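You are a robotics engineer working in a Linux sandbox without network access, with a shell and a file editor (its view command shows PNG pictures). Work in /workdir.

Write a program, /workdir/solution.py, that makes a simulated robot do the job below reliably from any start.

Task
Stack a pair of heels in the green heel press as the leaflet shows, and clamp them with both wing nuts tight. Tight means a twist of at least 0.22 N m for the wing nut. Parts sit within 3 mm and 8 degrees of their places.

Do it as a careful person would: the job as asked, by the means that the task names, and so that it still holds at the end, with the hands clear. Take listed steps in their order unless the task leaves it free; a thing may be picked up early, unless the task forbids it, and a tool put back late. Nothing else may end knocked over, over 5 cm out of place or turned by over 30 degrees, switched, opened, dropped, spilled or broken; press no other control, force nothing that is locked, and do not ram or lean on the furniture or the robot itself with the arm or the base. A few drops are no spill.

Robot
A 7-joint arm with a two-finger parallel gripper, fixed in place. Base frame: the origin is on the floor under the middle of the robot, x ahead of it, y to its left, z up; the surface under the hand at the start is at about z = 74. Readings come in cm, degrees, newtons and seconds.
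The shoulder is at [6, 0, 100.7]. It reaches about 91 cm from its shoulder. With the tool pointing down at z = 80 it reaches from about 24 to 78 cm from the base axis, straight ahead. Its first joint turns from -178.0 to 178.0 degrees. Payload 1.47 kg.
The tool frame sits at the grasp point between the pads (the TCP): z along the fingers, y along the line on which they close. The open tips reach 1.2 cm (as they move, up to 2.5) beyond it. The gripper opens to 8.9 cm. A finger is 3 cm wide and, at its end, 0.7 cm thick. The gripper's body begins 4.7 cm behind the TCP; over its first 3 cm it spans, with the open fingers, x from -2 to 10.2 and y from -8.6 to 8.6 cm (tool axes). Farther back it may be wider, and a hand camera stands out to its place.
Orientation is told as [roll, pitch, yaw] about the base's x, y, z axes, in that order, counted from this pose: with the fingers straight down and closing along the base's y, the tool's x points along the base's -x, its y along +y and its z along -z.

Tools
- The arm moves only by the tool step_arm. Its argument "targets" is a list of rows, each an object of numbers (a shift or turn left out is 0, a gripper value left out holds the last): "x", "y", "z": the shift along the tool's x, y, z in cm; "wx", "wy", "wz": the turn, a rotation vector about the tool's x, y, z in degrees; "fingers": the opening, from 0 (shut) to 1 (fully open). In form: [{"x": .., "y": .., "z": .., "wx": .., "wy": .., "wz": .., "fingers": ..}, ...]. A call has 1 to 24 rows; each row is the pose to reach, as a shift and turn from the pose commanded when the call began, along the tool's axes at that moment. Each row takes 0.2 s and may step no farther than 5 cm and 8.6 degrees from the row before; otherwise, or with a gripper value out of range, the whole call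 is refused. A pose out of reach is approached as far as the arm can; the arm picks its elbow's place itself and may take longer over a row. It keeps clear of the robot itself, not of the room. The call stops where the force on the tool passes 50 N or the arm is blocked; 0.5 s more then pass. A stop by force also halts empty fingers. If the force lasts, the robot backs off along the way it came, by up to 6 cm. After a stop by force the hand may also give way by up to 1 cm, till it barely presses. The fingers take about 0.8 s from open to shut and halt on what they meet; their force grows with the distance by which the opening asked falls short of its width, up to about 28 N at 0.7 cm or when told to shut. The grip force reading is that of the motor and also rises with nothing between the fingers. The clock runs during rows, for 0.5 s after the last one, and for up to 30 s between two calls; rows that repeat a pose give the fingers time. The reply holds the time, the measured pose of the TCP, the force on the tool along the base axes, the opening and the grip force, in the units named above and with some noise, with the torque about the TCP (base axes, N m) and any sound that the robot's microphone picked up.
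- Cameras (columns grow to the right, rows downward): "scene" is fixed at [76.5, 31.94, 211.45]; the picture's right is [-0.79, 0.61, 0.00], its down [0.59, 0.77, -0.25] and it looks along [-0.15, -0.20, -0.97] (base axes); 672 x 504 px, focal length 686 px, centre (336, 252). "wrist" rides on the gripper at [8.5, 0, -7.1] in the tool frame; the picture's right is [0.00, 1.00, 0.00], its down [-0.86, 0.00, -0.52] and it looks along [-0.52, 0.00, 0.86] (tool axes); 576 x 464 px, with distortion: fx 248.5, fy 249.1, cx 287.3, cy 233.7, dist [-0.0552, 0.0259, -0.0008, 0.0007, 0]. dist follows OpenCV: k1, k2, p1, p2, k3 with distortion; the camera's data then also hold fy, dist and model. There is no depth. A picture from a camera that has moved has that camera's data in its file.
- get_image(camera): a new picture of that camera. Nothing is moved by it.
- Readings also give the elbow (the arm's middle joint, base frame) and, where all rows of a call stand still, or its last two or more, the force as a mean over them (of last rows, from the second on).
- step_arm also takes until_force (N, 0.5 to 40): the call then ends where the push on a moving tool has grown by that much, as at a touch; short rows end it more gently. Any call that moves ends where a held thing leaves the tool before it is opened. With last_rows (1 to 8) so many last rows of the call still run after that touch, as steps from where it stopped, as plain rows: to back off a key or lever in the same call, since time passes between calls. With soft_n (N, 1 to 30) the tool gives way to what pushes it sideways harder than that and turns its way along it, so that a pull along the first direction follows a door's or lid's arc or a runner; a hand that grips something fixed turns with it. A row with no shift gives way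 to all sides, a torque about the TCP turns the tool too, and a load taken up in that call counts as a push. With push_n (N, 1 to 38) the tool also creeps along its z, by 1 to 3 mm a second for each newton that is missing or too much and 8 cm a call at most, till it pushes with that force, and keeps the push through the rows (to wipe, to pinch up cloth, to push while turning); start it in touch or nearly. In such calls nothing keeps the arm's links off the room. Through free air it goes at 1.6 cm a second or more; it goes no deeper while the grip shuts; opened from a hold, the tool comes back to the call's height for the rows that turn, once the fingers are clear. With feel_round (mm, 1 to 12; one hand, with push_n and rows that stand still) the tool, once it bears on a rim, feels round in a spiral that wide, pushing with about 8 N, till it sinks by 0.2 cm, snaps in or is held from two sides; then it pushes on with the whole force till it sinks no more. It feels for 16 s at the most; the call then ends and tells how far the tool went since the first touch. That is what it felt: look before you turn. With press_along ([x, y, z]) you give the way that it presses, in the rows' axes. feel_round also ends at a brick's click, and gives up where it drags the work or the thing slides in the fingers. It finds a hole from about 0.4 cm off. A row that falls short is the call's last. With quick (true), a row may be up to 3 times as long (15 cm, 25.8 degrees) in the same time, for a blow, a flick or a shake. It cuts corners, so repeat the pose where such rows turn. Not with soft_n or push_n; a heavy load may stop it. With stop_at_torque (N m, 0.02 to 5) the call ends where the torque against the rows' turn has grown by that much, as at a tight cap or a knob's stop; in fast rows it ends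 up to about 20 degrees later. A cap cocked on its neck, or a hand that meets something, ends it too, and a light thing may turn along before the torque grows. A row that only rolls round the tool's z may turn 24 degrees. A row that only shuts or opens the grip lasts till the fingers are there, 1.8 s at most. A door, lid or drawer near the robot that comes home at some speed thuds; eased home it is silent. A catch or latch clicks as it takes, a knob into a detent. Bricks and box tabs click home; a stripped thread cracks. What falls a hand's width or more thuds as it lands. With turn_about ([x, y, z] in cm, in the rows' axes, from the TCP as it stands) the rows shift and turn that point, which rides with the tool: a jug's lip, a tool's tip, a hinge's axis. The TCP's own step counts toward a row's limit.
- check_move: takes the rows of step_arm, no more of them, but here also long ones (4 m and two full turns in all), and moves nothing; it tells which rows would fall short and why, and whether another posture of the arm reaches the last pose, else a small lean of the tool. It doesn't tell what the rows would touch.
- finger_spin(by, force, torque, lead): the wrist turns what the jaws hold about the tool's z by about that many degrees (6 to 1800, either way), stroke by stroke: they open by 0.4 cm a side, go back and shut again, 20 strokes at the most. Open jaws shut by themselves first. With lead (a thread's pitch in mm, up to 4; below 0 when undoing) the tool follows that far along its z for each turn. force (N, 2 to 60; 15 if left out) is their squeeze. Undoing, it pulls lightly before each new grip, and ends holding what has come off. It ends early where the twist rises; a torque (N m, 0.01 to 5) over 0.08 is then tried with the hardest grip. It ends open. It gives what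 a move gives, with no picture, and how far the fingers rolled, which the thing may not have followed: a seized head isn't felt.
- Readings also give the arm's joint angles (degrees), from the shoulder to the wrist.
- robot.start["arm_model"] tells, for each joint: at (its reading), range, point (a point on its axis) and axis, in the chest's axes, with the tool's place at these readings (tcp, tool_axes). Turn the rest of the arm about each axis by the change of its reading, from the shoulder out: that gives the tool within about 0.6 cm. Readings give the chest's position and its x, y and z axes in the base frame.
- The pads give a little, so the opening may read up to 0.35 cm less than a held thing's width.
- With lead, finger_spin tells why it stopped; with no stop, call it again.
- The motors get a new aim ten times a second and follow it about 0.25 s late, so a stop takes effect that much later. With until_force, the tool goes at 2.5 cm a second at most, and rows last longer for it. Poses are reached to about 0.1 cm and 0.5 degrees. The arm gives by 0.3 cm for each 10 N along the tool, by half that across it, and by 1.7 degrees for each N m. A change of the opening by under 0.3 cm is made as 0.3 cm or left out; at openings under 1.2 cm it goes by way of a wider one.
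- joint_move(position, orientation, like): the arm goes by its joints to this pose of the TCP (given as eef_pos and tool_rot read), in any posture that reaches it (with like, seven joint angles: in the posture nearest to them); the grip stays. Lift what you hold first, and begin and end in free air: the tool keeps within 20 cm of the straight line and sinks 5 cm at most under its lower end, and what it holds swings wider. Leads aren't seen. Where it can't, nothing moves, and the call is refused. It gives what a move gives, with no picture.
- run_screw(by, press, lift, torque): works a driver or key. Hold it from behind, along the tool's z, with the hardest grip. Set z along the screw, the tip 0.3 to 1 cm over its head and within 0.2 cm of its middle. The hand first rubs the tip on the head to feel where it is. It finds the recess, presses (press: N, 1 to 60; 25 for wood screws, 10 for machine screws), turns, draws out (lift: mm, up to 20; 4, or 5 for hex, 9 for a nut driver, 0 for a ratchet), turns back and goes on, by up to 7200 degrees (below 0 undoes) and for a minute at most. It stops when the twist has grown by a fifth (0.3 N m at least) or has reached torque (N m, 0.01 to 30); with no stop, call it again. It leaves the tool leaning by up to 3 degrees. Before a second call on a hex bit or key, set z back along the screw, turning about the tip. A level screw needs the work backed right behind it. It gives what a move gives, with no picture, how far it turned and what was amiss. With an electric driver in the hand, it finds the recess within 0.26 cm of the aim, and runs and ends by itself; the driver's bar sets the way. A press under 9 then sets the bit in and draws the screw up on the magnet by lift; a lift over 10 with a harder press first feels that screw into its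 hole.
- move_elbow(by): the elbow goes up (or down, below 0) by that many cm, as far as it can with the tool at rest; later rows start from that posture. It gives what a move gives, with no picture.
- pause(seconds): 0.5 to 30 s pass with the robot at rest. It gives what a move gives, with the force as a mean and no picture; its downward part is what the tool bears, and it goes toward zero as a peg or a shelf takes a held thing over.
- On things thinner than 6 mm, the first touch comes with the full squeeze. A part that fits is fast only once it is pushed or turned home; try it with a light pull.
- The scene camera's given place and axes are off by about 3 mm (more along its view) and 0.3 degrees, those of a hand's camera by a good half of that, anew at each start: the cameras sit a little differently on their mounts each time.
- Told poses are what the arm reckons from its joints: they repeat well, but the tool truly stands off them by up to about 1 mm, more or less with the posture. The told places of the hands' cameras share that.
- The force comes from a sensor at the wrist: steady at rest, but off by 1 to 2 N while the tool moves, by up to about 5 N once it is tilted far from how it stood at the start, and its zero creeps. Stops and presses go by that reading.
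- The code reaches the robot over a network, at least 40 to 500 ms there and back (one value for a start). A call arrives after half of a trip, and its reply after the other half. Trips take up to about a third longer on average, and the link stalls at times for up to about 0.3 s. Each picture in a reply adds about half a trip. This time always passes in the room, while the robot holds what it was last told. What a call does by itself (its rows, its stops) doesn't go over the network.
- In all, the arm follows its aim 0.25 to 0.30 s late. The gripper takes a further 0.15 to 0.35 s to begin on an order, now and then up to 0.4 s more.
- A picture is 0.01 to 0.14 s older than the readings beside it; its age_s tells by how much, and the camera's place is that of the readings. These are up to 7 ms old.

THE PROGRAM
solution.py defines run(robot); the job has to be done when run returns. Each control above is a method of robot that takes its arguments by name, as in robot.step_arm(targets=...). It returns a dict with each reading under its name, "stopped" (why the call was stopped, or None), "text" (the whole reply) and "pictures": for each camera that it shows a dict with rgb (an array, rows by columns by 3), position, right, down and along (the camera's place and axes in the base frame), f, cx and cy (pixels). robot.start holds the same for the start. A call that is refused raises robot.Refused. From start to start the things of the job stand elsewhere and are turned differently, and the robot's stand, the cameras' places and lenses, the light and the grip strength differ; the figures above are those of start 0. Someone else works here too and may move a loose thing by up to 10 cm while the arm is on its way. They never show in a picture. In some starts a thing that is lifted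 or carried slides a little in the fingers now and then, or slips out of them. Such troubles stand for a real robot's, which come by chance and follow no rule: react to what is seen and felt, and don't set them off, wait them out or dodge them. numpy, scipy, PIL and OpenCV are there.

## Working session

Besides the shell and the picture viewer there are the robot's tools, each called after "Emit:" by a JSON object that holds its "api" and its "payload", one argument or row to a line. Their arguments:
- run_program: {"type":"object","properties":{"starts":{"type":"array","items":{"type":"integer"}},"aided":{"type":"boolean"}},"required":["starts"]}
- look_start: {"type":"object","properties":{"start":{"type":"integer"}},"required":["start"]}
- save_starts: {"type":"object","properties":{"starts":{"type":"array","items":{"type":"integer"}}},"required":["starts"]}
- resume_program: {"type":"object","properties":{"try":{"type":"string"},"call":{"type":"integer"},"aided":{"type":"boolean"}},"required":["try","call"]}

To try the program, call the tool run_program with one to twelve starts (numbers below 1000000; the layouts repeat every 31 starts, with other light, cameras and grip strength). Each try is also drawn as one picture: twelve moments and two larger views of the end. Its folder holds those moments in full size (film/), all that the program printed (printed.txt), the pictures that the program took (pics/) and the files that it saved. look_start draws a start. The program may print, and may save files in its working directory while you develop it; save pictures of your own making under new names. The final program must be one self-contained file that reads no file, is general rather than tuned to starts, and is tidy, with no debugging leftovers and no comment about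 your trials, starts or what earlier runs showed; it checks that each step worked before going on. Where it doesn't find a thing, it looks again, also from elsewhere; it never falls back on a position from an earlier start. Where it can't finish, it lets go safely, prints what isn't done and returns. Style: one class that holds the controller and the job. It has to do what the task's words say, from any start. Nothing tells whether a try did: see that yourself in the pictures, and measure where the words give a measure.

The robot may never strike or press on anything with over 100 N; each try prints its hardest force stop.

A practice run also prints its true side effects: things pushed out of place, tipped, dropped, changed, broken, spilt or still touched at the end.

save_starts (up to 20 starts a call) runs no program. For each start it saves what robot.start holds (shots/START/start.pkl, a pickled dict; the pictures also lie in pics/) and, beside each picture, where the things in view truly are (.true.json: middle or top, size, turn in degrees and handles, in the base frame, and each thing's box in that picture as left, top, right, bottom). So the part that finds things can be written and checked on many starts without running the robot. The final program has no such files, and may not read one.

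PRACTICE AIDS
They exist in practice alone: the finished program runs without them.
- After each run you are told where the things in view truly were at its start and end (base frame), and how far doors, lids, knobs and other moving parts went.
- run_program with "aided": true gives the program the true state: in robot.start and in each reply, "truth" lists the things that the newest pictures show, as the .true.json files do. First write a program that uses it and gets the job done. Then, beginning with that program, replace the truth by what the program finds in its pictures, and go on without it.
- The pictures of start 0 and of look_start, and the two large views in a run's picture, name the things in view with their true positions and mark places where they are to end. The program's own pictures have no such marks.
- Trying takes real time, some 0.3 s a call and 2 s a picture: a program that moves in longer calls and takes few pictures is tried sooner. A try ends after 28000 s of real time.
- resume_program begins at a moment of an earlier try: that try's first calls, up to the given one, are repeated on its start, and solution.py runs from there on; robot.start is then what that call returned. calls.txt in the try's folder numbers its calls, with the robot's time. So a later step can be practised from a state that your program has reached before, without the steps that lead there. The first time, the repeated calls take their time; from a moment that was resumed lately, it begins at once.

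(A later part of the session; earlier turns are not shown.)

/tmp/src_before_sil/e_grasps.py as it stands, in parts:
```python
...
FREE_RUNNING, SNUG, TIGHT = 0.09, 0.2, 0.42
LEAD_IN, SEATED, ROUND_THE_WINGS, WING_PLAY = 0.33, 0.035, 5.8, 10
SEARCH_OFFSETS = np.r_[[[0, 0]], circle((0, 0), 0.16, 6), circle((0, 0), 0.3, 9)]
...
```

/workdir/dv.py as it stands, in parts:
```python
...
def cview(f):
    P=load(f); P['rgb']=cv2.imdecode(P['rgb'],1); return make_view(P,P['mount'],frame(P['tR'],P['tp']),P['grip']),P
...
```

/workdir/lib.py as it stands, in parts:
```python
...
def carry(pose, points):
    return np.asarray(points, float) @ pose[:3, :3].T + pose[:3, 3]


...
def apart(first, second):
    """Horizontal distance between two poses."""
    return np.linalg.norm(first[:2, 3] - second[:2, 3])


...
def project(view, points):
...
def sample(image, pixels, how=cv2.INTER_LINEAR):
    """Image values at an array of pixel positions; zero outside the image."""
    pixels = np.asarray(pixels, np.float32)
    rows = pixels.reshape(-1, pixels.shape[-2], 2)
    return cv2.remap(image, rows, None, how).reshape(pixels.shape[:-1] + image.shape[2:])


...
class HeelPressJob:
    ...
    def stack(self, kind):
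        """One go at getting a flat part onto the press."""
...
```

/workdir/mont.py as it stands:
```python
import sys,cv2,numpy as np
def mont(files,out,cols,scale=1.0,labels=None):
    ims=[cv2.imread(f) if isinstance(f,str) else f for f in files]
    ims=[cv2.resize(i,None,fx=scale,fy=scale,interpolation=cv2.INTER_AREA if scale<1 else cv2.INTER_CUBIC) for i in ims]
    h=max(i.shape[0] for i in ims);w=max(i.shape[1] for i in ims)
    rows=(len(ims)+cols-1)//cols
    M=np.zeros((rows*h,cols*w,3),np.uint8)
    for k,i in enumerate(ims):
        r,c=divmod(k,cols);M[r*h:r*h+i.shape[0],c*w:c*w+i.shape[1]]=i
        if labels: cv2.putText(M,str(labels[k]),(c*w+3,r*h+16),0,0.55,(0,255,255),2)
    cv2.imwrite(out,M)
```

```bash
cd /workdir && sed -i 's/= 0.33, 0.035, 5.8, 10/= 0.33, 0.07, 5.8, 10/' src/e_grasps.py && cat src/c_vision.py src/e_grasps.py
```

```text
# ----------------------------------------------------------------------------- vision

TO_TONES = np.array([[1 / 3, 1, 0], [1 / 3, -1, 1], [1 / 3, 0, -1]], np.float32)


def make_view(picture, mount=None, tool=None, opening=None):
    """A picture with its camera. For the wrist camera the gripper's own image is masked.

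    `tones` holds the logarithms of brightness, of red over green and of green over blue,
    each counted from that of the bench.
    """
    rgb = np.asarray(picture["rgb"], np.float32)
    axes = np.c_[picture["right"], picture["down"], picture["along"]]
    told = frame(Rotation.from_matrix(axes).as_matrix(), picture["position"])
    view = SimpleNamespace(
        rgb=rgb, tones=np.log(rgb + 8) @ TO_TONES, told=told, in_front=None,
        eye=told if mount is None else told @ mount,
        focal=np.array([picture["f"], picture.get("fy") or picture["f"]]),
        centre=np.array([picture["cx"], picture["cy"]]),
        lens=np.zeros(5) if picture.get("dist") is None else np.array(picture["dist"]),
        usable=np.zeros(rgb.shape[:2], np.uint8))
    view.usable[2:-2, 2:-2] = 1
    if tool is not None:
        view.usable[int(project(view, carry(tool, [2.0, 0, -4.7]))[1]) - 22:] = 0
        for piece in finger_pieces(opening):
            hide(view, carry(tool, piece))
    view.tones -= bench_tones(view)
    return view


def bench_tones(view):
    """The usual tones of the wooden bench in a picture."""
    tones = cv2.blur(view.tones, (5, 5))[::4, ::4][view.usable[::4, ::4] > 0]
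    usual = np.array([np.median(tones[:, 0]), 0.15, 0.27])
    for spread, share in ((0.13, 75), (0.09, 75), (0.06, 50), (0.05, 50)):
        wooden = (abs(tones - usual) < (0.45 if share == 50 else 2, spread, spread)).all(1)
        if wooden.sum() > 50:
            usual = np.r_[np.percentile(tones[wooden, 0], share), np.median(tones[wooden, 1:], 0)]
    return usual.astype(np.float32)


def project(view, points):
    local = (points - view.eye[:3, 3]) @ view.eye[:3, :3]
    depth = np.maximum(local[..., 2], 0.5)
    x, y = np.clip(local[..., 0] / depth, -3, 3), np.clip(local[..., 1] / depth, -3, 3)
    k1, k2, p1, p2, k3 = view.lens
    r2 = x * x + y * y
    gain = 1 + r2 * (k1 + r2 * (k2 + r2 * k3))
    bent = np.stack([x * gain + 2 * p1 * x * y + p2 * (r2 + 2 * x * x),
                     y * gain + p1 * (r2 + 2 * y * y) + 2 * p2 * x * y], -1)
    return bent * view.focal + view.centre


def hide(view, points):
    """Mark the image of a convex body as not to be used."""
    few = points[::len(points) // 13 + 1]
    points = np.r_[points, np.linspace(few[None], few[:, None], 9).reshape(-1, 3)]
    local = carry(inverse(view.eye), points)
    points = points[np.linalg.norm(local[:, :2], axis=1) < 2.8 * local[:, 2]]
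    if len(points) > 2:
        hull = cv2.convexHull(project(view, points).round().astype(np.int32))
        cv2.fillConvexPoly(view.usable, hull, 0)
        cv2.polylines(view.usable, [hull], True, 0, 5)


def hide_thing(view, kind, pose, margin=0.0):
    for piece in MODELS[kind].pieces:
        points = carry(pose, piece)
        hide(view, points + margin * unit((points - points.mean(0)) * (1, 1, 0)))


def copy(view, in_front=None):
    """The same view with a mask of its own, and with the solids that may hide what is sought."""
    return SimpleNamespace(**{**vars(view), "usable": view.usable.copy(), "in_front": in_front})


def sample(image, pixels, how=cv2.INTER_LINEAR):
    """Image values at an array of pixel positions; zero outside the image."""
    pixels = np.asarray(pixels, np.float32)
    rows = pixels.reshape(-1, pixels.shape[-2], 2)
    return cv2.remap(image, rows, None, how).reshape(pixels.shape[:-1] + image.shape[2:])


def in_sight(view, points):
    seen = sample(view.usable, project(view, points), cv2.INTER_NEAREST) > 0
    if view.in_front is not None:
        rays = points + np.array([0.6, 1.3, 2.2, 3.4])[:, None, None] * unit(view.eye[:3, 3] - points)
        seen &= (gaps(rays.reshape(-1, 3), view.in_front) > 0).reshape(4, -1).all(0)
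    return seen


def plan_view(view, centre, half, cell):
    """The picture as seen from straight above, on the level plane through `centre`."""
    count = int(round(half / cell))
    steps = np.arange(-count, count + 1) * cell
    points = np.asarray(centre) + np.stack(np.broadcast_arrays(steps, steps[:, None], 0.0), -1)
    pixels = project(view, points)
    per_cell = cell * view.focal[0] / (view.eye[2, 3] - centre[2])
    tones = cv2.GaussianBlur(view.tones, (0, 0), max(0.4 * per_cell, 0.4))
    return sample(tones, pixels), sample(view.usable, pixels, cv2.INTER_NEAREST) > 0, points


def silhouette(pieces, eye):
    """Samples along the outline of a group of convex pieces, as seen from `eye`."""
    ahead = unit(-eye)
    side = unit(np.cross(ahead, UP + (0.13, 0.07, 0)))
    axes = np.c_[side, np.cross(side, ahead), ahead]

    def flatten(points):
        local = (points - eye) @ axes
        return local[:, :2] / local[:, 2:] * np.linalg.norm(eye)

    hulls = [ConvexHull(flatten(piece)) for piece in pieces]
    rims = []
    for piece, hull in zip(pieces, hulls):
        rim = trace(piece[hull.vertices], 0.15, facing=-ahead)
        for other in hulls:
            if other is not hull:
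                depth = flatten(rim[:, :3]) @ other.equations[:, :2].T + other.equations[:, 2]
                rim = rim[depth.max(1) > 0.06]
        rims.append(rim)
    return np.concatenate(rims)


def visible_edges(view, kind, pose):
    """The edge samples of a thing that face the camera, in the thing's own frame."""
    model = MODELS[kind]
    eye = carry(inverse(pose), view.eye[:3, 3])
    facing = (unit(eye - model.edges[:, :3]) * model.edges[:, 6:9]).sum(1)
    if kind == NUT:
        return np.r_[silhouette(model.pieces, eye), model.edges[facing > 0.4]]
    if view.in_front is not None:
        holes = model.edges[(facing > 0.3) & (model.edges[:, 9] == HOLE)]
        return np.r_[silhouette(model.pieces, eye)[::2], holes]
    return model.edges[facing > 0.1]


def find_edges(view, points, tangents, styles, reach):
    """Search across each predicted edge: its pixel normal, the offset found and the contrast."""
    pixels = project(view, points)
    along = unit(project(view, points + 0.02 * tangents) - pixels)
    normals = np.c_[-along[:, 1], along[:, 0]]
    steps = np.arange(-np.ceil(reach) - 2, np.ceil(reach) + 2.1, 0.5)
    lines = pixels[:, None] + steps[:, None] * normals[:, None]
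    colours = sum(sample(view.rgb, lines + k * along[:, None]) for k in (-0.8, 0, 0.8)) / 3
    scale = colours.mean((1, 2))[:, None] + 25
    rise = colours[:, 5:-3] - colours[:, 3:-5]
    grey = colours.mean(2)
    contrast = np.sqrt(rise.mean(2) ** 2 + 6 * rise.var(2))
    contrast = np.where(styles[:, None] == HOLE, rise.mean(2), contrast)
    ridge = grey[:, 4:-4] - (grey[:, :-8] + grey[:, 8:]) / 2
    contrast = np.where(styles[:, None] == LINE, ridge, contrast) / scale
    steps = steps[4:-4]
    before, here, after = contrast[:, :-2], contrast[:, 1:-1], contrast[:, 2:]
    peaks = np.where((here >= before) & (here > after), np.maximum(here, 0), 0)
    best = (np.sqrt(peaks) * np.exp(-(steps[1:-1] / reach) ** 2)).argmax(1)
    pick = np.arange(len(best)), best
    bulge = np.minimum(before[pick] + after[pick] - 2 * here[pick], -1e-9)
    offsets = steps[1:-1][best] + np.clip(0.25 * (before[pick] - after[pick]) / bulge, -0.3, 0.3)
    return normals, offsets, peaks[pick]


def measure_edges(view, kind, pose, reach):
    """Edge points in sight, their offsets, contrasts, pixels per cm of shift and styles."""
    edges = visible_edges(view, kind, pose)
    edges = edges[in_sight(view, carry(pose, edges[:, :3]))] if len(edges) else edges
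    if len(edges) < 8:
        return None
    points = carry(pose, edges[:, :3])
    normals, offsets, contrast = find_edges(view, points, edges[:, 3:6] @ pose[:3, :3].T,
                                            edges[:, 9], reach)
    moved = project(view, points[:, None] + 0.01 * np.eye(3)) - project(view, points)[:, None]
    return points, offsets, contrast, np.einsum("nij,nj->ni", moved, normals) * 100, edges[:, 9]


def fit(views, kind, pose, spread, axes=np.eye(3), reaches=(5, 3.5, 2.5, 2, 2), mount_spread=None):
    """Move a thing's pose until its edges lie on those in the pictures.

    `spread` tells how far each shift and turn, along `axes`, may be off beforehand.
    With `mount_spread` the camera's place on the wrist is fitted too and set in the views.
    """
    spreads = np.r_[spread, np.zeros(6) if mount_spread is None else mount_spread] + 1e-5
    values = np.zeros(12)
    pivot = frame(axes, pose[:3, 3])
    if mount_spread is not None:
        values[6:] = untwist(inverse(views[0].told) @ views[0].eye)
    current = pose
    for reach in reaches:
        rows, offsets, weights = [], [], []
        for view in views:
            measured = measure_edges(view, kind, current, reach)
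            if measured is None:
                continue
            points, offset, contrast, slope, _ = measured
            about_thing = np.radians(np.cross(points - current[:3, 3], slope))
            about_eye = np.radians(np.cross(points - view.eye[:3, 3], slope))
            rows.append(np.c_[slope @ axes, about_thing @ axes,
                              -slope @ view.eye[:3, :3], -about_eye @ view.eye[:3, :3]])
            offsets.append(offset)
            weights.append(contrast ** 2 / (contrast ** 2 + 0.06 ** 2))
        if not rows:
            break
        rows, offsets, weights = map(np.concatenate, (rows, offsets, weights))
        step = np.zeros(12)
        for tolerance in (reach, reach / 2, reach / 4, reach / 5):
            trust = weights / (1 + ((offsets - rows @ step) / tolerance) ** 2) ** 2
            step = np.linalg.solve((rows.T * trust) @ rows + np.diag(spreads ** -2),
                                   (rows.T * trust) @ offsets - values / spreads ** 2)
        values += step
        current = pivot @ twist(values[:6]) @ inverse(pivot) @ pose
        if mount_spread is not None:
            for view in views:
                view.eye = view.told @ twist(values[6:])
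    return current


def support(view, kind, pose, style=None):
    """The share of a thing's edges in sight that the picture bears out, and the share in sight."""
    measured = measure_edges(view, kind, pose, 2.5)
    if measured is None:
        return 0.0, 0.0
    _, offsets, contrast, _, styles = measured
    agree = np.clip(contrast / 0.05 - 0.3, 0, 1) * np.exp(-offsets ** 2)
    all_styles = visible_edges(view, kind, pose)[:, 9]
    if style is not None:
        agree, all_styles = agree[styles == style], all_styles[all_styles == style]
    return agree.sum() / max(len(agree), 1), len(agree) / max(len(all_styles), 1)


def edge_field(tones, seen):
    """For twelve directions, how clearly an edge runs that way at each cell of a plan view."""
    tones = tones * np.array([1, 1.6, 1.6], np.float32)
    dx, dy = (cv2.Sobel(tones, cv2.CV_32F, *order, scale=0.125) for order in ((1, 0), (0, 1)))
    xx, yy, xy = (dx * dx).sum(2), (dy * dy).sum(2), (dx * dy).sum(2)
    gain = cv2.erode(seen.astype(np.uint8), np.ones((3, 3))) / (xx + yy + np.float32(0.05 ** 2))
    return [((yy - xx) * np.float32(np.cos(angle)) - xy * np.float32(2 * np.sin(angle))) * gain
            for angle in np.radians(np.arange(0, 360, 30))]


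def sweep(field, cell, outlines, margin):
    """Slide outlines (points and tangents) over an edge field: best score and outline per cell."""
    size = field[0].shape[0] - 2 * margin
    best, which = np.full((size, size), -1, np.float32), np.zeros((size, size), int)
    for index, (points, tangents) in enumerate(outlines):
        cells = np.clip(np.round(points[:, :2] / cell).astype(int), -margin, margin) + margin
        ways = np.round(np.degrees(np.arctan2(tangents[:, 1], tangents[:, 0])) / 15).astype(int)
        total = np.zeros((size, size), np.float32)
        for (column, row), way in zip(cells.tolist(), (ways % 12).tolist()):
            total += field[way][row:row + size, column:column + size]
        total /= len(cells)
        which[total > best] = index
        best = np.maximum(best, total)
    return best, which


def summits(score, least, spacing, count):
    """Rows and columns of the highest local maxima of a score map."""
    top = cv2.dilate(score, np.ones((2 * spacing + 1,) * 2))
    rows, columns = np.nonzero((score >= top) & (score > least))
    return [(rows[i], columns[i]) for i in np.argsort(-score[rows, columns])[:count]]


# ----------------------------------------------------------------------------- grasps

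HOVER = 7.0
TIP_GAP = 0.08
OUT_LEAN, BACK_LEAN, SELF_RIGHTING = 63, 32, 28
FREE_RUNNING, SNUG, TIGHT = 0.09, 0.2, 0.42
LEAD_IN, SEATED, ROUND_THE_WINGS, WING_PLAY = 0.33, 0.07, 5.8, 10
SEARCH_OFFSETS = np.r_[[[0, 0]], circle((0, 0), 0.16, 6), circle((0, 0), 0.3, 9)]


def solids_of(kind, pose):
    return [solid(carry(pose, piece)) for piece in MODELS[kind].pieces]


def pinch(base, yaw, lean, roll, span, low, cost, final=False):
    """A grasp round the origin of `base`, with the lowest point of the pads `low` above it.

    `span` is the part's width between the pads at their first touch.
    A `final` grasp is one that is good enough to mount the part with.
    """
    tip = tip_reach(span)
    tool = hand(yaw, lean) @ turn(X, roll) @ shift(PAD_HALF * np.clip(lean / 36, -1, 1), 0, -tip)
    pads = box((-PAD_HALF, PAD_HALF), (-span / 2 - 0.72, span / 2 + 0.72), (tip,))
    tool = base @ raised(tool, low - carry(tool, pads)[:, 2].min())
    return SimpleNamespace(tool=tool, span=span, final=final,
                           cost=cost + 0.25 * abs(lean) + 0.5 * abs(roll))


def biting(grasps, points):
    """The grasps whose pads reach well down over the places at which they first touch a part."""
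    kept = []
    for grasp in grasps:
        x, y, z = carry(inverse(grasp.tool), points).T
        depth = tip_reach(grasp.span) - z
        y, depth = (values[(abs(x) < PAD_HALF) & (depth > 0)] for values in (y, depth))
        bite = min(depth[side > side.max() - 0.04].max() for side in (y, -y)) if len(y) else 0
        grasp.cost += 40 * max(0, 0.48 - bite) + 25 * (0.72 - min(bite, 1.3))
        kept += [grasp] * bool(bite > 0.22)
    return kept


def layer_grasps(kind, pose, low):
    """Across a heel layer from breast to back, from side to side or from a corner."""
    model = MODELS[kind]
    rim = model.top[:, :2]
    back_centre = np.array([0, BREAST_Y + model.length - model.width / 2])
    ways = [((0, 0), 90, 0), ((0, 0.2), 0, 3)]
    for corner in model.outline[:2]:
        towards = back_centre - corner
        ways.append((back_centre, np.degrees(np.arctan2(towards[1], towards[0])), 8))
    grasps = []
    for (through, way, cost), skew in product(ways, (0, -10, 10, -20, 20)):
        if abs(skew) > 10 and cost < 8:
            continue
        base = shift(*through) @ turn(Z, way + skew)
        local = carry(inverse(base), level(rim, 0))
        touched = local[abs(local[:, 1]) < PAD_HALF + 0.3, 0]
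        base = pose @ base @ shift((touched.max() + touched.min()) / 2)
        for yaw, lean in product((-90, 90), (0, 12, 25, 36, 48) if abs(skew) <= 10 else (0,)):
            grasps.append(pinch(base, yaw, lean, 0, np.ptp(touched), low,
                                cost + 0.6 * abs(skew), way == 90 and lean <= 12))
    return biting(grasps, carry(pose, model.top[:, :3]))


def bar_grasps(kind, pose, low):
    """Across the caul or the bar, best a little off its middle, so that one hole stays in view."""
    model = MODELS[kind]
    grasps = []
    for yaw, along, lean, roll in product((0, 180), range(-8, 9, 2), (0, 12, 25, 36),
                                          (0, -6, 6, -12, 12, -20, 20)):
        deeper = 0.32 - 0.4 * model.thickness + 0.85 * (model.width + 0.72) * np.radians(abs(roll))
        grasps.append(pinch(pose @ turn(Z, yaw) @ shift(along), 0, lean, roll, model.width,
                            min(low - deeper, 0.3),
                            2.5 * abs(along - 2) + 0.7 * abs(roll) + 20 * (low - TIP_GAP),
                            abs(along) < 5))
    return grasps


def is_rolled(pose):
    """Whether a nut lies with one wing up and the other on the bench."""
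    return abs(pose[2, 0]) > 0.15


def nut_grasps(pose, low):
    """By the hub if it stands; if it lies, by the wing tips, so that it can be stood up."""
    if tilt(pose) < 45:
        return [pinch(pose, yaw + skew, lean, 0, WING_SPAN if yaw % 180 else 2 * HUB_RADIUS,
                      low if yaw % 180 or lean else 0.3, 0.6 * abs(skew) + yaw % 180 / 20,
                      not (yaw % 180 or lean or skew))
                for yaw, skew, lean in product((0, 90, 180, 270), (0, -12, 12), (0, 15, 30, 45))]
    under = under_nut(pose)
    grasps = [pinch(under, yaw + skew, lean, 0, 2.3 + 0.04 * abs(skew), low, 15 + 0.6 * abs(skew))
              for yaw, skew, lean in product((0, 180), (0, -12, 12), (0, 15, 30, 45))
              if tilt(pose) < 160]
    if not is_rolled(pose):
        ways = [(90, lean, 0.45) for lean in (OUT_LEAN, 55, 45, 32, 15, 0)]
        ways += [(-90, -10, -0.2), (-90, 0, -0.15)] + [(-90, lean, 0.45) for lean in (15, 30, 45)]
        for yaw, lean, back in ways:
            left = max(tilt(pose) - (lean + BACK_LEAN if yaw > 0 else OUT_LEAN - lean), 0)
            grasps.append(pinch(under @ shift(y=-back), yaw, lean, 0, WING_SPAN, low,
                                0.8 * min(left, 30) - 0.25 * abs(lean), left < SELF_RIGHTING))
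    return grasps


def makeshift_grasps(kind, pose, low):
    """From any side and on any bit of a part, for where there is little room."""
    points = carry(pose, MODELS[kind].skin)
    under = shift(*points.mean(0)[:2], points[:, 2].min())
    grasps = []
    for yaw, lean, roll, back in product(range(0, 360, 15), range(-45, 61, 15), (0, -8, 8),
                                         (0, 1, 2, -1, -2)):
        base = under @ turn(Z, yaw) @ shift(back)
        local = carry(inverse(pinch(base, 0, lean, 0, 3, low, 0).tool), points)
        local = local[(abs(local[:, 0]) < PAD_HALF) & (local[:, 2] < tip_reach(3))]
        if len(local) < 6:
            continue
        left, right = local[local[:, 1].argsort()[[0, -1]]]
        span, middle = right[1] - left[1], (right[1] + left[1]) / 2
        if 0.75 < span < FULL_OPENING - 1 and span * abs(roll) < 26:
            slant = np.hypot(*(right - left)[::2]) / span
            grasps.append(pinch(base @ shift(y=-middle), 0, lean, roll, span, low,
                                25 + 8 * abs(back) + 35 * slant))
    return grasps if kind == NUT else biting(grasps, points)


def ways_to_rest(kind):
    """How a part may be set down on a place: its pose when let go, its pose at rest, a cost."""
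    ways = [(UPRIGHT, UPRIGHT, 0)]
    if kind == NUT:
        for side, rock in product((-1, 1), (8, 16, 22, SELF_RIGHTING)):
            rim = shift(y=-side * HUB_RADIUS)
            ways.append((rim @ turn(X, side * rock) @ inverse(rim), UPRIGHT, 3 * rock))
        return ways + [(rest @ turn(Z, half), rest, 500)
                       for rest, half in product((ON_ITS_SIDE, WINGS_DOWN), (0, 180))]
    for way, rock in product(range(0, 360, 45 if kind in LAYERS else 180), (10, 20, 35, 50, 65)):
        rocked = turn(Z, way) @ turn(X, rock) @ turn(Z, -way)
        ways.append((raised(rocked, -heights(kind, rocked).min()), UPRIGHT, 100 + 5 * rock))
    return ways


def releases(kind, grip, opening):
    """Ways to lay a gripped part down properly: a cost, the tool's pose and the part's rest."""
    ways = []
    for release, rest, cost in ways_to_rest(kind):
        tool = release @ inverse(grip)
        drop = max(0, 0.05 - carry(tool, finger_probes(opening))[:, 2].min())
        if tool[2, 2] < -0.4 and drop < (0.7 if kind == NUT else 1.2):
            ways.append((cost + 60 * drop, raised(tool, drop), rest))
    return sorted(ways, key=lambda way: way[0])[:None if kind == NUT else 3]


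def release_as_held(kind, grip, opening):
    """The way to put a part down with the hand upright, however it sits in the fingers."""
    points = np.r_[finger_probes(opening), carry(grip, MODELS[kind].skin)]
    tool = shift(*-(TOOL_DOWN @ grip)[:2, 3], points[:, 2].max()) @ TOOL_DOWN
    return 0, tool, tool @ grip


def grasps_for(kind, pose, low=TIP_GAP):
    if kind == NUT:
        return nut_grasps(pose, low)
    return (layer_grasps if kind in LAYERS else bar_grasps)(kind, pose, low)


def finger_gap(tool, opening, obstacles):
    return gaps(carry(tool, finger_probes(opening)), obstacles).min()


def tip_height(tool, opening):
    """How far the fingertips are above the bench."""
    return carry(tool, finger_probes(opening))[:, 2].min() - BENCH_Z


def arm_gap(joints, obstacles):
    balls = arm_balls(joints)
    return (np.minimum(gaps(balls[:, :3], obstacles), balls[:, 2] - BENCH_Z) - balls[:, 3]).min()


def working_posture(tool, obstacles, hover=HOVER):
    """A posture for a tool pose that is clear of everything and can be come down to, or None."""
    above = posture(raised(tool, hover))
    joints = None if above is None else posture(tool, above)
    if joints is None or abs(joints - above)[1::2].max() > 30 or strain(joints) > 90:
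        return None
    return joints if min(arm_gap(joints, obstacles), arm_gap(above, obstacles)) > 0.3 else None


def bearing(pose):
    """The direction in which a place lies from the shoulder."""
    x, y, _ = pose[:3, 3] - SHOULDER
    return np.degrees(np.arctan2(y, x))


def on_stud(stud, roll, height=0.0):
    """The tool pose that holds a nut on a stud by its hub, the wrist rolled clockwise by `roll`."""
    tips = BAR_TOP - STUD_TOP + 0.45 + height
    return shift(*carry(stud, (0, 0, tips + tip_reach(2 * HUB_RADIUS)))) @ hand(bearing(stud) - roll)


def entry_height(kind, seat, press):
    """How far above its seat a part meets the tips of its pins or studs."""
    return press[2, 3] + (PIN_TOP if kind in LAYERS else STUD_TOP) - seat[2, 3]
```

```bash
cd /workdir && cat src/d_finding.py; awk 'length>100{print FILENAME": "FNR": "length}' src/*.py
```

```text
# ---------------------------------------------------------------------------- finding

def ramp(values, zero, one):
    return np.clip((values - zero) / (one - zero), 0, 1)


def heights(kind, pose):
    return carry(pose, MODELS[kind].skin)[:, 2]


def spot_press(view):
    """Likely poses of the press, best first: green patches of its size and shape."""
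    cell = 0.5
    tones, seen, points = plan_view(view, (30, 0, BENCH_Z + PLATE_TOP), 80, cell)
    green = ramp(tones[..., 1], -0.19, -0.29) * ramp(tones[..., 2], -0.38, -0.3)
    green = np.where(seen, green, 0).astype(np.float32)
    middle = (len(green) - 1) / 2
    best, best_yaw = np.zeros_like(green), np.zeros_like(green)
    for yaw in range(0, 180, 3):
        aligned = cv2.getRotationMatrix2D((middle, middle), yaw, 1)
        turned = cv2.warpAffine(green, aligned, green.shape)
        inner, outer = (cv2.boxFilter(turned, -1, size, normalize=False)
                        for size in ((51, 19), (59, 27)))
        score = cv2.warpAffine((2 * inner - outer) / (51 * 19), aligned, green.shape,
                               flags=cv2.WARP_INVERSE_MAP | cv2.INTER_LINEAR)
        best_yaw[score > best] = yaw
        best = np.maximum(best, score)
    return [(best[at], shift(*points[at][:2], BENCH_Z) @ turn(Z, best_yaw[at]))
            for at in summits(best, 0.25, 20, 3)]


def confirm_press(view, guess):
    """The press's pose, the right way round, if its white heel outlines show near the guess."""
    poses = [fit([view], PRESS, guess @ shift(x, y) @ turn(Z, yaw), (1, 1, 0.05, 0, 0, 3),
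                 reaches=(7, 5, 3.5, 2.5, 2))
             for x, y, yaw in product((0, -1, 1), (0, -1, 1), (0, 180))]
    best = max(poses, key=lambda pose: support(view, PRESS, pose)[0])
    return best if support(view, PRESS, best)[0] > 0.5 else None


def spot_leaflets(views, press):
    """Poses of the cards that stand behind the press: paper within an outline, none round it."""
    lower = np.linspace(-19, 19, 12)[:, None] * (1, 0, 0) + (0, 0, 0.7)
    slope = np.array([0, 0.5, 0.866])
    side = np.linspace(1, 16, 8)[:, None] * slope + (21, 0, 0.7)
    rims = [(lower, 0.9 * slope), (side, (-0.9, 0, 0)), (side * (-1, 1, 1), (0.9, 0, 0))]
    places = box(np.arange(-80, 30, 0.75), np.arange(9, 30, 0.75), (0,))
    papers = [(ramp(tones[..., 2], -0.1, -0.18) * ramp(tones[..., 0], -0.9, -0.6))
              for tones in (cv2.GaussianBlur(view.tones, (0, 0), 1.2) for view in views)]
    rated = []
    for yaw in range(-9, 10, 3):
        score = np.zeros(len(places))
        for rim, inward in rims:
            total = count = 0
            inner, outer = (carry(press, places[:, None] + carry(turn(Z, yaw), points))
                            for points in (rim + inward, rim - inward))
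            for view, paper in zip(views, papers):
                inner_at, outer_at = project(view, inner), project(view, outer)
                seen = sample(view.usable, inner_at) * sample(view.usable, outer_at)
                total += (seen * (sample(paper, inner_at) - sample(paper, outer_at))).sum(1)
                count += seen.sum(1, dtype=float)
            score += total / (count + 3)
        rated += [(score[i], press @ shift(*places[i]) @ turn(Z, yaw))
                  for i in np.nonzero(score > 0.8)[0]]
    found = []
    for score, pose in sorted(rated, key=lambda entry: -entry[0]):
        if all(apart(pose, other) > 41 for other in found):
            found.append(fit(views, LEAFLET, pose, (0.7, 0.7, 0.2, 0, 0, 2)))
    return found


def outline_places(view, kinds, centre, half, height, yaws, cell, least, count):
    """Poses at which the top face of one of the kinds, at that height, matches the edges."""
    margin = int(max(np.linalg.norm(MODELS[kind].outline, axis=1).max() for kind in kinds) / cell)
    tones, seen, points = plan_view(view, (*centre[:2], height), half + (margin + 1) * cell, cell)
    tried = list(product(kinds, yaws))
    outlines = [(carry(turn(Z, yaw), MODELS[kind].top[::2, :3]),
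                 carry(turn(Z, yaw), MODELS[kind].top[::2, 3:6])) for kind, yaw in tried]
    score, which = sweep(edge_field(tones, seen), cell, outlines, margin + 1)
    places = []
    for row, column in summits(score, least, int(1.5 / cell), count):
        kind, yaw = tried[which[row, column]]
        x, y, _ = points[row + margin + 1, column + margin + 1]
        places.append(shift(x, y, height - MODELS[kind].thickness) @ turn(Z, yaw))
    return places


def face_tones(view, kind, pose):
    """The tones of a flat part's top face, its brightness counted from the bench round it."""
    model = MODELS[kind]
    rim = model.top[:, :3]
    inward = np.cross(UP, model.top[:, 3:6])
    face = carry(pose, np.r_[rim + 0.45 * inward, rim + 0.8 * inward])
    ring = carry(pose, np.r_[rim - 1.6 * inward, rim - 2.6 * inward, rim - 3.6 * inward])
    face, ring = (sample(view.tones, project(view, points))[in_sight(view, points)]
                  for points in (face, ring))
    if len(face) < 10:
        return np.full(3, 9.0)
    bench = ring[(abs(ring[:, 1:]) < 0.09).all(1), 0]
    return np.median(face, 0) - (np.median(bench) if len(bench) > 10 else 0, 0, 0)


def colour_gap(tones, kind, shaded=False):
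    """How far tones are from a part's colour; a `shaded` face may be darker than a level one."""
    gap = tones - MODELS[kind].colour
    gap[..., 0] -= shaded * np.clip(gap[..., 0], -0.5, 0.1)
    return np.linalg.norm(gap / (0.35, 0.12, 0.13), axis=-1)


def sighting(view, kind, pose):
    """A part as one picture shows it; `trust` tells how well, and how much of it, is seen."""
    agree, seen = support(view, kind, pose)
    if kind == NUT:
        sound = agree > 0.45 and brass_overlap(view, pose) > 0.55
    else:
        holes, holes_seen = support(view, kind, pose, HOLE)
        sound = (agree > (0.55 if kind in LAYERS else 0.68) and holes > 0.35 and holes_seen > 0.4
                 and colour_gap(face_tones(view, kind, pose), kind) < 2.4)
    return SimpleNamespace(kind=kind, pose=pose, views=[view], agree=agree, fallen=False,
                           trust=agree * seen if sound and seen > 0.5 else 0.0)


def unseen(kind, pose, fallen=False):
    """A part that is taken to be at a pose; a `fallen` one may lie on or against anything."""
    return SimpleNamespace(kind=kind, pose=pose, views=[], trust=0.1, fallen=fallen)


def settle_flat(views, kind, pose):
    """Fit a flat part as lying level, or as propped up on something if that fits clearly better."""
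    reaches = (6, 5, 3.5, 2.5, 2, 2)
    flat = fit(views, kind, pose, (0.5, 0.5, 0.05, 0, 0, 8), reaches=reaches)
    propped = fit(views, kind, flat, (0.5, 0.5, 0.7, 4, 6, 3), flat[:3, :3], reaches)
    gain = np.mean([support(v, kind, propped)[0] - support(v, kind, flat)[0] for v in views])
    propped = raised(propped, max(0, BENCH_Z - 0.05 - heights(kind, propped).min()))
    moved = abs(heights(kind, propped) - heights(kind, flat)).max()
    return propped if (gain > 0.02 if kind == CAUL else gain > 0.1 and moved > 0.4) else flat


def spot_bars(view, kind, centre, half, bottoms):
    found = [sighting(view, kind, settle_flat([view], kind, pose)) for bottom in bottoms
             for pose in outline_places(view, [kind], centre, half, bottom + MODELS[kind].thickness,
                                        range(0, 180, 2), 0.25, 0.35, 3)
             if colour_gap(face_tones(view, kind, pose), kind) < 3]
    return sorted((part for part in found if part.trust), key=lambda part: -part.trust)[:1]


def spot_layers(view, centre, half, bottom):
    found = []
    for pose in outline_places(view, LAYERS, centre, half, bottom + LAYER_THICKNESS,
                               range(0, 360, 15), 0.2, 0.38, 25):
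        tones = face_tones(view, LAYERS[-1], pose)
        kind = min(LAYERS, key=lambda kind: colour_gap(tones, kind))
        if colour_gap(tones, kind) < 2.6 and all(apart(pose, part.pose) > 3 for part in found):
            part = sighting(view, kind, settle_flat([view], kind, pose))
            if part.trust:
                found.append(part)
    return found


def brass(view):
    """How much each pixel looks like brass."""
    if not hasattr(view, "brass"):
        _, red, yellow = np.moveaxis(cv2.GaussianBlur(view.tones, (0, 0), 0.7), 2, 0)
        likeness = ramp(yellow - 0.9 * red, 0.17, 0.3) * ramp(yellow, 0.15, 0.3)
        view.brass = cv2.morphologyEx(likeness, cv2.MORPH_CLOSE, np.ones((3, 3)))
    return view.brass * view.usable


def nut_image(view, pose, corner, size):
    image = np.zeros((size, size), np.uint8)
    for piece in MODELS[NUT].pieces:
        pixels = (project(view, carry(pose, piece)) - corner) * 16
        cv2.fillConvexPoly(image, cv2.convexHull(pixels.astype(np.int32)), 1, shift=4)
    return image


def nut_window(view, pose):
    """Corner and size of a square of the picture round a nut."""
    middle = carry(pose, (0, 0, 1.1))
    half = int(3.6 * view.focal[0] / ((middle - view.eye[:3, 3]) @ view.eye[:3, 2]).clip(5))
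    return project(view, middle).round() - half, 2 * half + 1


def cut_out(image, corner, size):
    return cv2.warpAffine(image, np.c_[np.eye(2), -corner], (size, size))


def brass_overlap(view, pose):
    window = nut_window(view, pose)
    drawn = nut_image(view, pose, *window) * cut_out(view.usable, *window)
    seen = cut_out(brass(view), *window)
    return (drawn * seen).sum() / max(np.maximum(drawn, seen).sum(), 1)


def on_level(view, pixel, height):
    """The point at a given height that shows at a pixel."""
    ray = cv2.undistortPoints(np.array([[(pixel - view.centre) / view.focal]]), np.eye(3),
                              view.lens)[0, 0]
    ray = view.eye[:3, :3] @ np.r_[ray, 1]
    return view.eye[:3, 3] + ray * (height - view.eye[2, 3]) / min(ray[2], -1e-3)


UPRIGHT = np.eye(4)
ON_ITS_SIDE = shift(0, 1.15, HUB_RADIUS) @ turn(X, 90)
WINGS_DOWN = shift(0, 0.33, 0) @ turn(X, 121) @ shift(0, HUB_RADIUS, -HUB_HEIGHT)
ON_ITS_HEAD = shift(z=WING[:, 1].max()) @ turn(X, 180)
NUT_RESTS = (UPRIGHT, ON_ITS_SIDE, WINGS_DOWN, ON_ITS_HEAD, ON_ITS_SIDE @ turn(Z, 18),
             ON_ITS_SIDE @ turn(Z, -18))


def under_nut(pose):
    """The level frame under a nut's middle, from which its rests are counted."""
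    x, y, _ = carry(pose, (0, 0, 1.15))
    bottom = min(carry(pose, piece)[:, 2].min() for piece in MODELS[NUT].pieces)
    if not 45 < tilt(pose) < 160:
        return shift(x, y, bottom) @ turn(Z, heading(pose))
    return shift(x, y, bottom) @ turn(Z, np.degrees(np.arctan2(pose[0, 2], -pose[1, 2])))


def settle_nut(views, unders):
    """The pose that fits best among all the ways in which a nut may rest on some frames."""
    poses = [fit(views, NUT, under @ rest, (0.4, 0.4, 0.05, 0, 0, 10))
             for under, rest in product(unders, NUT_RESTS)]
    return max(poses, key=lambda pose: sum(support(view, NUT, pose)[0] for view in views))


def nut_places(view, centre, half, bottom):
    """For each patch of brass, the frames on which a nut would cover it in each of its rests."""
    _, _, stats, middles = cv2.connectedComponentsWithStats((brass(view) > 0.5).astype(np.uint8))
    for area, middle in zip(stats[1:, cv2.CC_STAT_AREA], middles[1:]):
        x, y, _ = point = on_level(view, middle, bottom + 1)
        size = area * ((point - view.eye[:3, 3]) @ view.eye[:3, 2] / view.focal[0]) ** 2
        if not 1.8 < size < 14 or abs(point[:2] - centre[:2]).max() > half:
            continue
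        unders = []
        for rest in NUT_RESTS[:4]:
            poses = []
            for yaw in range(0, 360, 15):
                pose = shift(x, y, bottom) @ turn(Z, yaw) @ rest
                corner, width = nut_window(view, pose)
                drawn = np.argwhere(nut_image(view, pose, corner, width)).mean(0)[::-1] + corner
                poses.append(shift(*(point - on_level(view, drawn, bottom + 1))) @ pose)
            unders.append(max(poses, key=lambda pose: brass_overlap(view, pose)) @ inverse(rest))
        yield unders


def spot_nuts(view, centre, half, bottom):
    found = []
    for unders in nut_places(view, centre, half, bottom):
        part = sighting(view, NUT, settle_nut([view], unders))
        if part.trust and all(apart(part.pose, other.pose) > 2 for other in found):
            found.append(part)
    return found


def leaning_places(view, kind, centre, half):
    """Poses at which one face of a flat part, tilted any way and at any height, matches edges."""
    cell, rim = 0.3, MODELS[kind].top[::2, :6] * (1, 1, 0, 1, 1, 0)
    yaws, ways = (range(0, 360, 15), range(0, 180, 30)) if kind in LAYERS else (range(0, 180, 2), [0])
    warps = [size * turn(Z, yaw - way)[:3, :3] * (1, squash, 1) @ turn(Z, way)[:3, :3]
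             for size, squash, yaw, way in product((0.92, 1.02, 1.13), (1.13, 1, 0.85, 0.7, 0.55),
                                                   yaws, ways) if squash != 1 or way == 0]
    outlines = [(rim[:, :3] @ warp.T, rim[:, 3:] @ warp.T) for warp in warps]
    margin = int(1.3 * abs(rim).max() / cell) + 1
    tones, seen, points = plan_view(view, centre, half + margin * cell, cell)
    coloured = cv2.dilate(ramp(colour_gap(tones, kind, True), 1.9, 1.3), np.ones((5, 5)))
    field = edge_field(tones, seen) * coloured.astype(np.float32)
    score, which = sweep(field, cell, outlines, margin)
    for row, column in summits(score, 0.25, 2, 40):
        matched = points[row + margin, column + margin] + outlines[which[row, column]][0]
        matched = carry(inverse(view.eye), matched)
        _, turns, shifts, _ = cv2.solvePnPGeneric(rim[:, :3].copy(), matched[:, :2] / matched[:, 2:],
                                                  np.eye(3), None, flags=cv2.SOLVEPNP_IPPE)
        for rotation, origin in zip(turns, shifts):
            yield (view.eye @ twist(np.r_[origin.ravel(), np.degrees(rotation.ravel())])
                   @ shift(z=-MODELS[kind].thickness))


def has_its_colour(view, kind, pose):
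    """Whether a part's colour shows at a pose, in whatever light falls on it there."""
    if kind == NUT:
        return brass_overlap(view, pose) > 0.4
    return colour_gap(face_tones(view, kind, pose), kind, True) < 1.8


def has_room(kind, pose, obstacles):
    """Whether a part could be at a pose without being inside the bench or a known thing."""
    skin = carry(pose, MODELS[kind].skin)
    core = 0.6 * skin + 0.4 * skin.mean(0)
    return skin[:, 2].min() > BENCH_Z - 0.4 and gaps(core, obstacles).min() > -0.25


def borne_out(views, kind, pose):
    """The share of a part's edges in sight that several pictures bear out."""
    agree, seen = np.array([support(view, kind, pose) for view in views]).T
    return agree @ seen / (seen.sum() + 0.3)


def lies_plainly(kind, pose):
    """Whether a part rests on the bench alone."""
    return heights(kind, pose).min() < BENCH_Z + 0.3 and (kind == NUT or tilt(pose) < 2.5)


def fallen_places(view, kind, centre):
    """Rough poses of a part that lies anyhow near a place, as one picture suggests them."""
    if kind == NUT:
        poses = (under @ rest for bottom in (0, PLATE_TOP, 4.5, BAR_TOP)
                 for unders in nut_places(view, centre, 14, BENCH_Z + bottom)
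                 for under, rest in zip(unders, NUT_RESTS))
    else:
        poses = leaning_places(view, kind, centre, 14)
    poses = (pose for pose in poses if has_its_colour(view, kind, pose))
    return [shift(*depth * unit(pose[:3, 3] - view.eye[:3, 3])) @ pose
            for pose in islice(poses, 32 if kind == NUT else 10) for depth in (-0.6, 0.6)]


def spot_fallen(views, kind, centre, obstacles, chance):
    """The pose of a part that lies anyhow near a place, from pictures on all sides; or None."""
    views = [copy(view, obstacles) for view in views]

    def rated(guess):
        pose = fit(views, kind, guess, (1, 1, 1, 12, 12, 12), reaches=(9, 7, 5, 4, 3, 2.5, 2))
        coloured = sum(has_its_colour(view, kind, pose) for view in views) > 1
        sound = coloured and has_room(kind, pose, obstacles)
        return SimpleNamespace(pose=pose, agree=borne_out(views, kind, pose) if sound else 0)

    found = [rated(guess) for view in views for guess in fallen_places(view, kind, centre)]
    for index, jolt in enumerate(chance.normal(0, (0.6, 0.6, 0.4, 12, 12, 25), (60, 6))):
        found.sort(key=lambda entry: -entry.agree)
        if not found or found[0].agree > 0.7:
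            break
        found.append(rated(found[index % 3 % len(found)].pose @ twist(jolt)))
    best = max(found, key=lambda entry: entry.agree, default=None)
    DEBUG.append(sorted([(e.agree, e.pose) for e in found], key=lambda entry: -entry[0]))
    if best is None or best.agree < 0.48:
        return None
    if kind != NUT and best.pose[2, 2] < 0:
        return best.pose @ shift(z=MODELS[kind].thickness) @ turn(Y, 180)
    return best.pose


DEBUG = []


def sharpness(part):
    """How good a sighting is: much of the part seen, and from near by."""
    if not part.views:
        return 0.0
    return part.trust / np.linalg.norm(part.views[-1].eye[:3, 3] - part.pose[:3, 3])


def better_of(old, new):
    """What to believe of a part that is sighted again near its known place."""
    view, sharper = new.views[-1], max(old, new, key=sharpness)
    if old.kind not in LAYERS and old.views:
        views = old.views[-2:] + [view]
        if old.kind == NUT:
            pose = settle_nut(views, [under_nut(old.pose), under_nut(new.pose)])
        else:
            pose = settle_flat(views, old.kind, sharper.pose)
        both = sighting(view, old.kind, pose)
        if both.trust and both.agree > new.agree - 0.15:
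            both.trust, both.views = max(old.trust, new.trust), views
            return both
    return new if sharpness(new) > 0.8 * sharpness(old) or apart(old.pose, new.pose) > 0.8 else old


def lingers(view, part):
    """Whether a part's colour still shows at its known place."""
    if part.kind == NUT:
        return brass_overlap(view, part.pose) > 0.3
    return colour_gap(face_tones(view, part.kind, part.pose), part.kind) < 1.1


def looks_bare(tones, seen):
    """The cells of a plan view that have the bench's colour and no sharp edge."""
    slope = np.hypot(*(cv2.Sobel(tones[..., 0], cv2.CV_32F, *order, scale=0.125)
                       for order in ((1, 0), (0, 1))))
    odd = ((abs(tones[..., 1:]) > 0.085).any(2) | (slope > 0.11)) & seen
    odd = cv2.morphologyEx(odd.astype(np.uint8), cv2.MORPH_CLOSE, np.ones((3, 3)))
    return cv2.morphologyEx(odd, cv2.MORPH_OPEN, np.ones((3, 3))) == 0


def fit_in_hand(view, kind, tool, grip):
    """The pose of a held part and how well the picture bears it out."""
    pads = tool @ shift(z=1.9)
    best = 0.0, tool @ grip
    for slide, sink, swing in sorted(product((0, -0.6, 0.6), (0, 0.6, -0.6), (0, -18, 18)),
                                     key=np.count_nonzero):
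        guess = pads @ shift(slide, 0, sink) @ turn(Y, swing) @ inverse(pads) @ tool @ grip
        pose = fit([view], kind, guess, (0.4, 0.2, 0.15, 2, 4, 5), tool[:3, :3],
                   (12, 9, 6, 4, 3, 2.5, 2))
        agree, seen = support(view, kind, pose)
        if agree > best[0] and seen > 0.2:
            best = agree, pose
        if best[0] > 0.7:
            break
    return best[1], best[0]


src/c_vision.py: 87: 102
src/d_finding.py: 259: 102
src/d_finding.py: 272: 101
src/e_grasps.py: 197: 101
src/f_job.py: 366: 101
src/f_job.py: 658: 102
```

```bash
cd /workdir; ls v | head -40
```

```text
R.npy
a.png
b.png
cal0.pkl
cal1.pkl
cal10.pkl
cal11.pkl
cal2.pkl
cal3.pkl
cal4.pkl
cal5.pkl
cal6.pkl
cal7.pkl
cal8.pkl
cal9.pkl
hunt0.txt
job0.pkl
job1.pkl
job10.pkl
job11.pkl
job2.pkl
job3.pkl
job4.pkl
job5.pkl
job6.pkl
job7.pkl
job8.pkl
job9.pkl
o0.txt
o1.txt
sc0.png
sc18.png
sc27.png
sc9.png
tjob0.pkl
tjob1.pkl
tjob10.pkl
tjob11.pkl
tjob12.pkl
tjob13.pkl
```

View /workdir/start0/pics/000_scene.png

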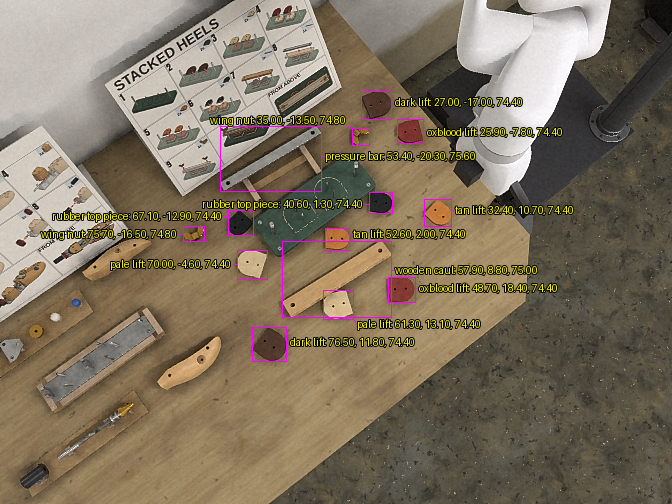

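```bash
cd /workdir && cat > t30.py <<'EOF'
from dv import *
best=[]
for f in sorted(glob.glob('runs/03[56]_*/c00[0-3]*.pkl'))+glob.glob('runs/04[16]*/c*.pkl'):
    v,P=cview(f)
    for card in P['leaflets']:
        if apart(card,P['press'])>30: continue
        pts=carry(card,[(-21,0,.7),(21,0,.7),(21,15,26.7),(-21,15,26.7)])
        px=project(v,pts); d=(pts-v.eye[:3,3])@v.eye[:3,2]
        if d.min()>5 and (px>0).all() and (px<(576,400)).all(): best.append((cv2.contourArea(px.astype(np.float32)),f,card))
best.sort(key=lambda b:-b[0]); print([(b[0],b[1]) for b in best[:3]])
v,P=cview(best[0][1]); card=best[0][2]
u,w=np.meshgrid(np.linspace(-21,21,1260),np.linspace(30,0,900))
pts=carry(card,np.stack([u,w*.5,.7+w*.866],-1))
im=sample(v.rgb,project(v,pts),cv2.INTER_CUBIC)
cv2.imwrite('v/a.png',im[:,:,::-1].clip(0,255))
EOF
python3 t30.py; ls pics | head
```

```text
[]Traceback (most recent call last):
  File "/workdir/t30.py", line 11, in <module>
    v,P=cview(best[0][1]); card=best[0][2]
              ~~~~^^^
IndexError: list index out of range
```

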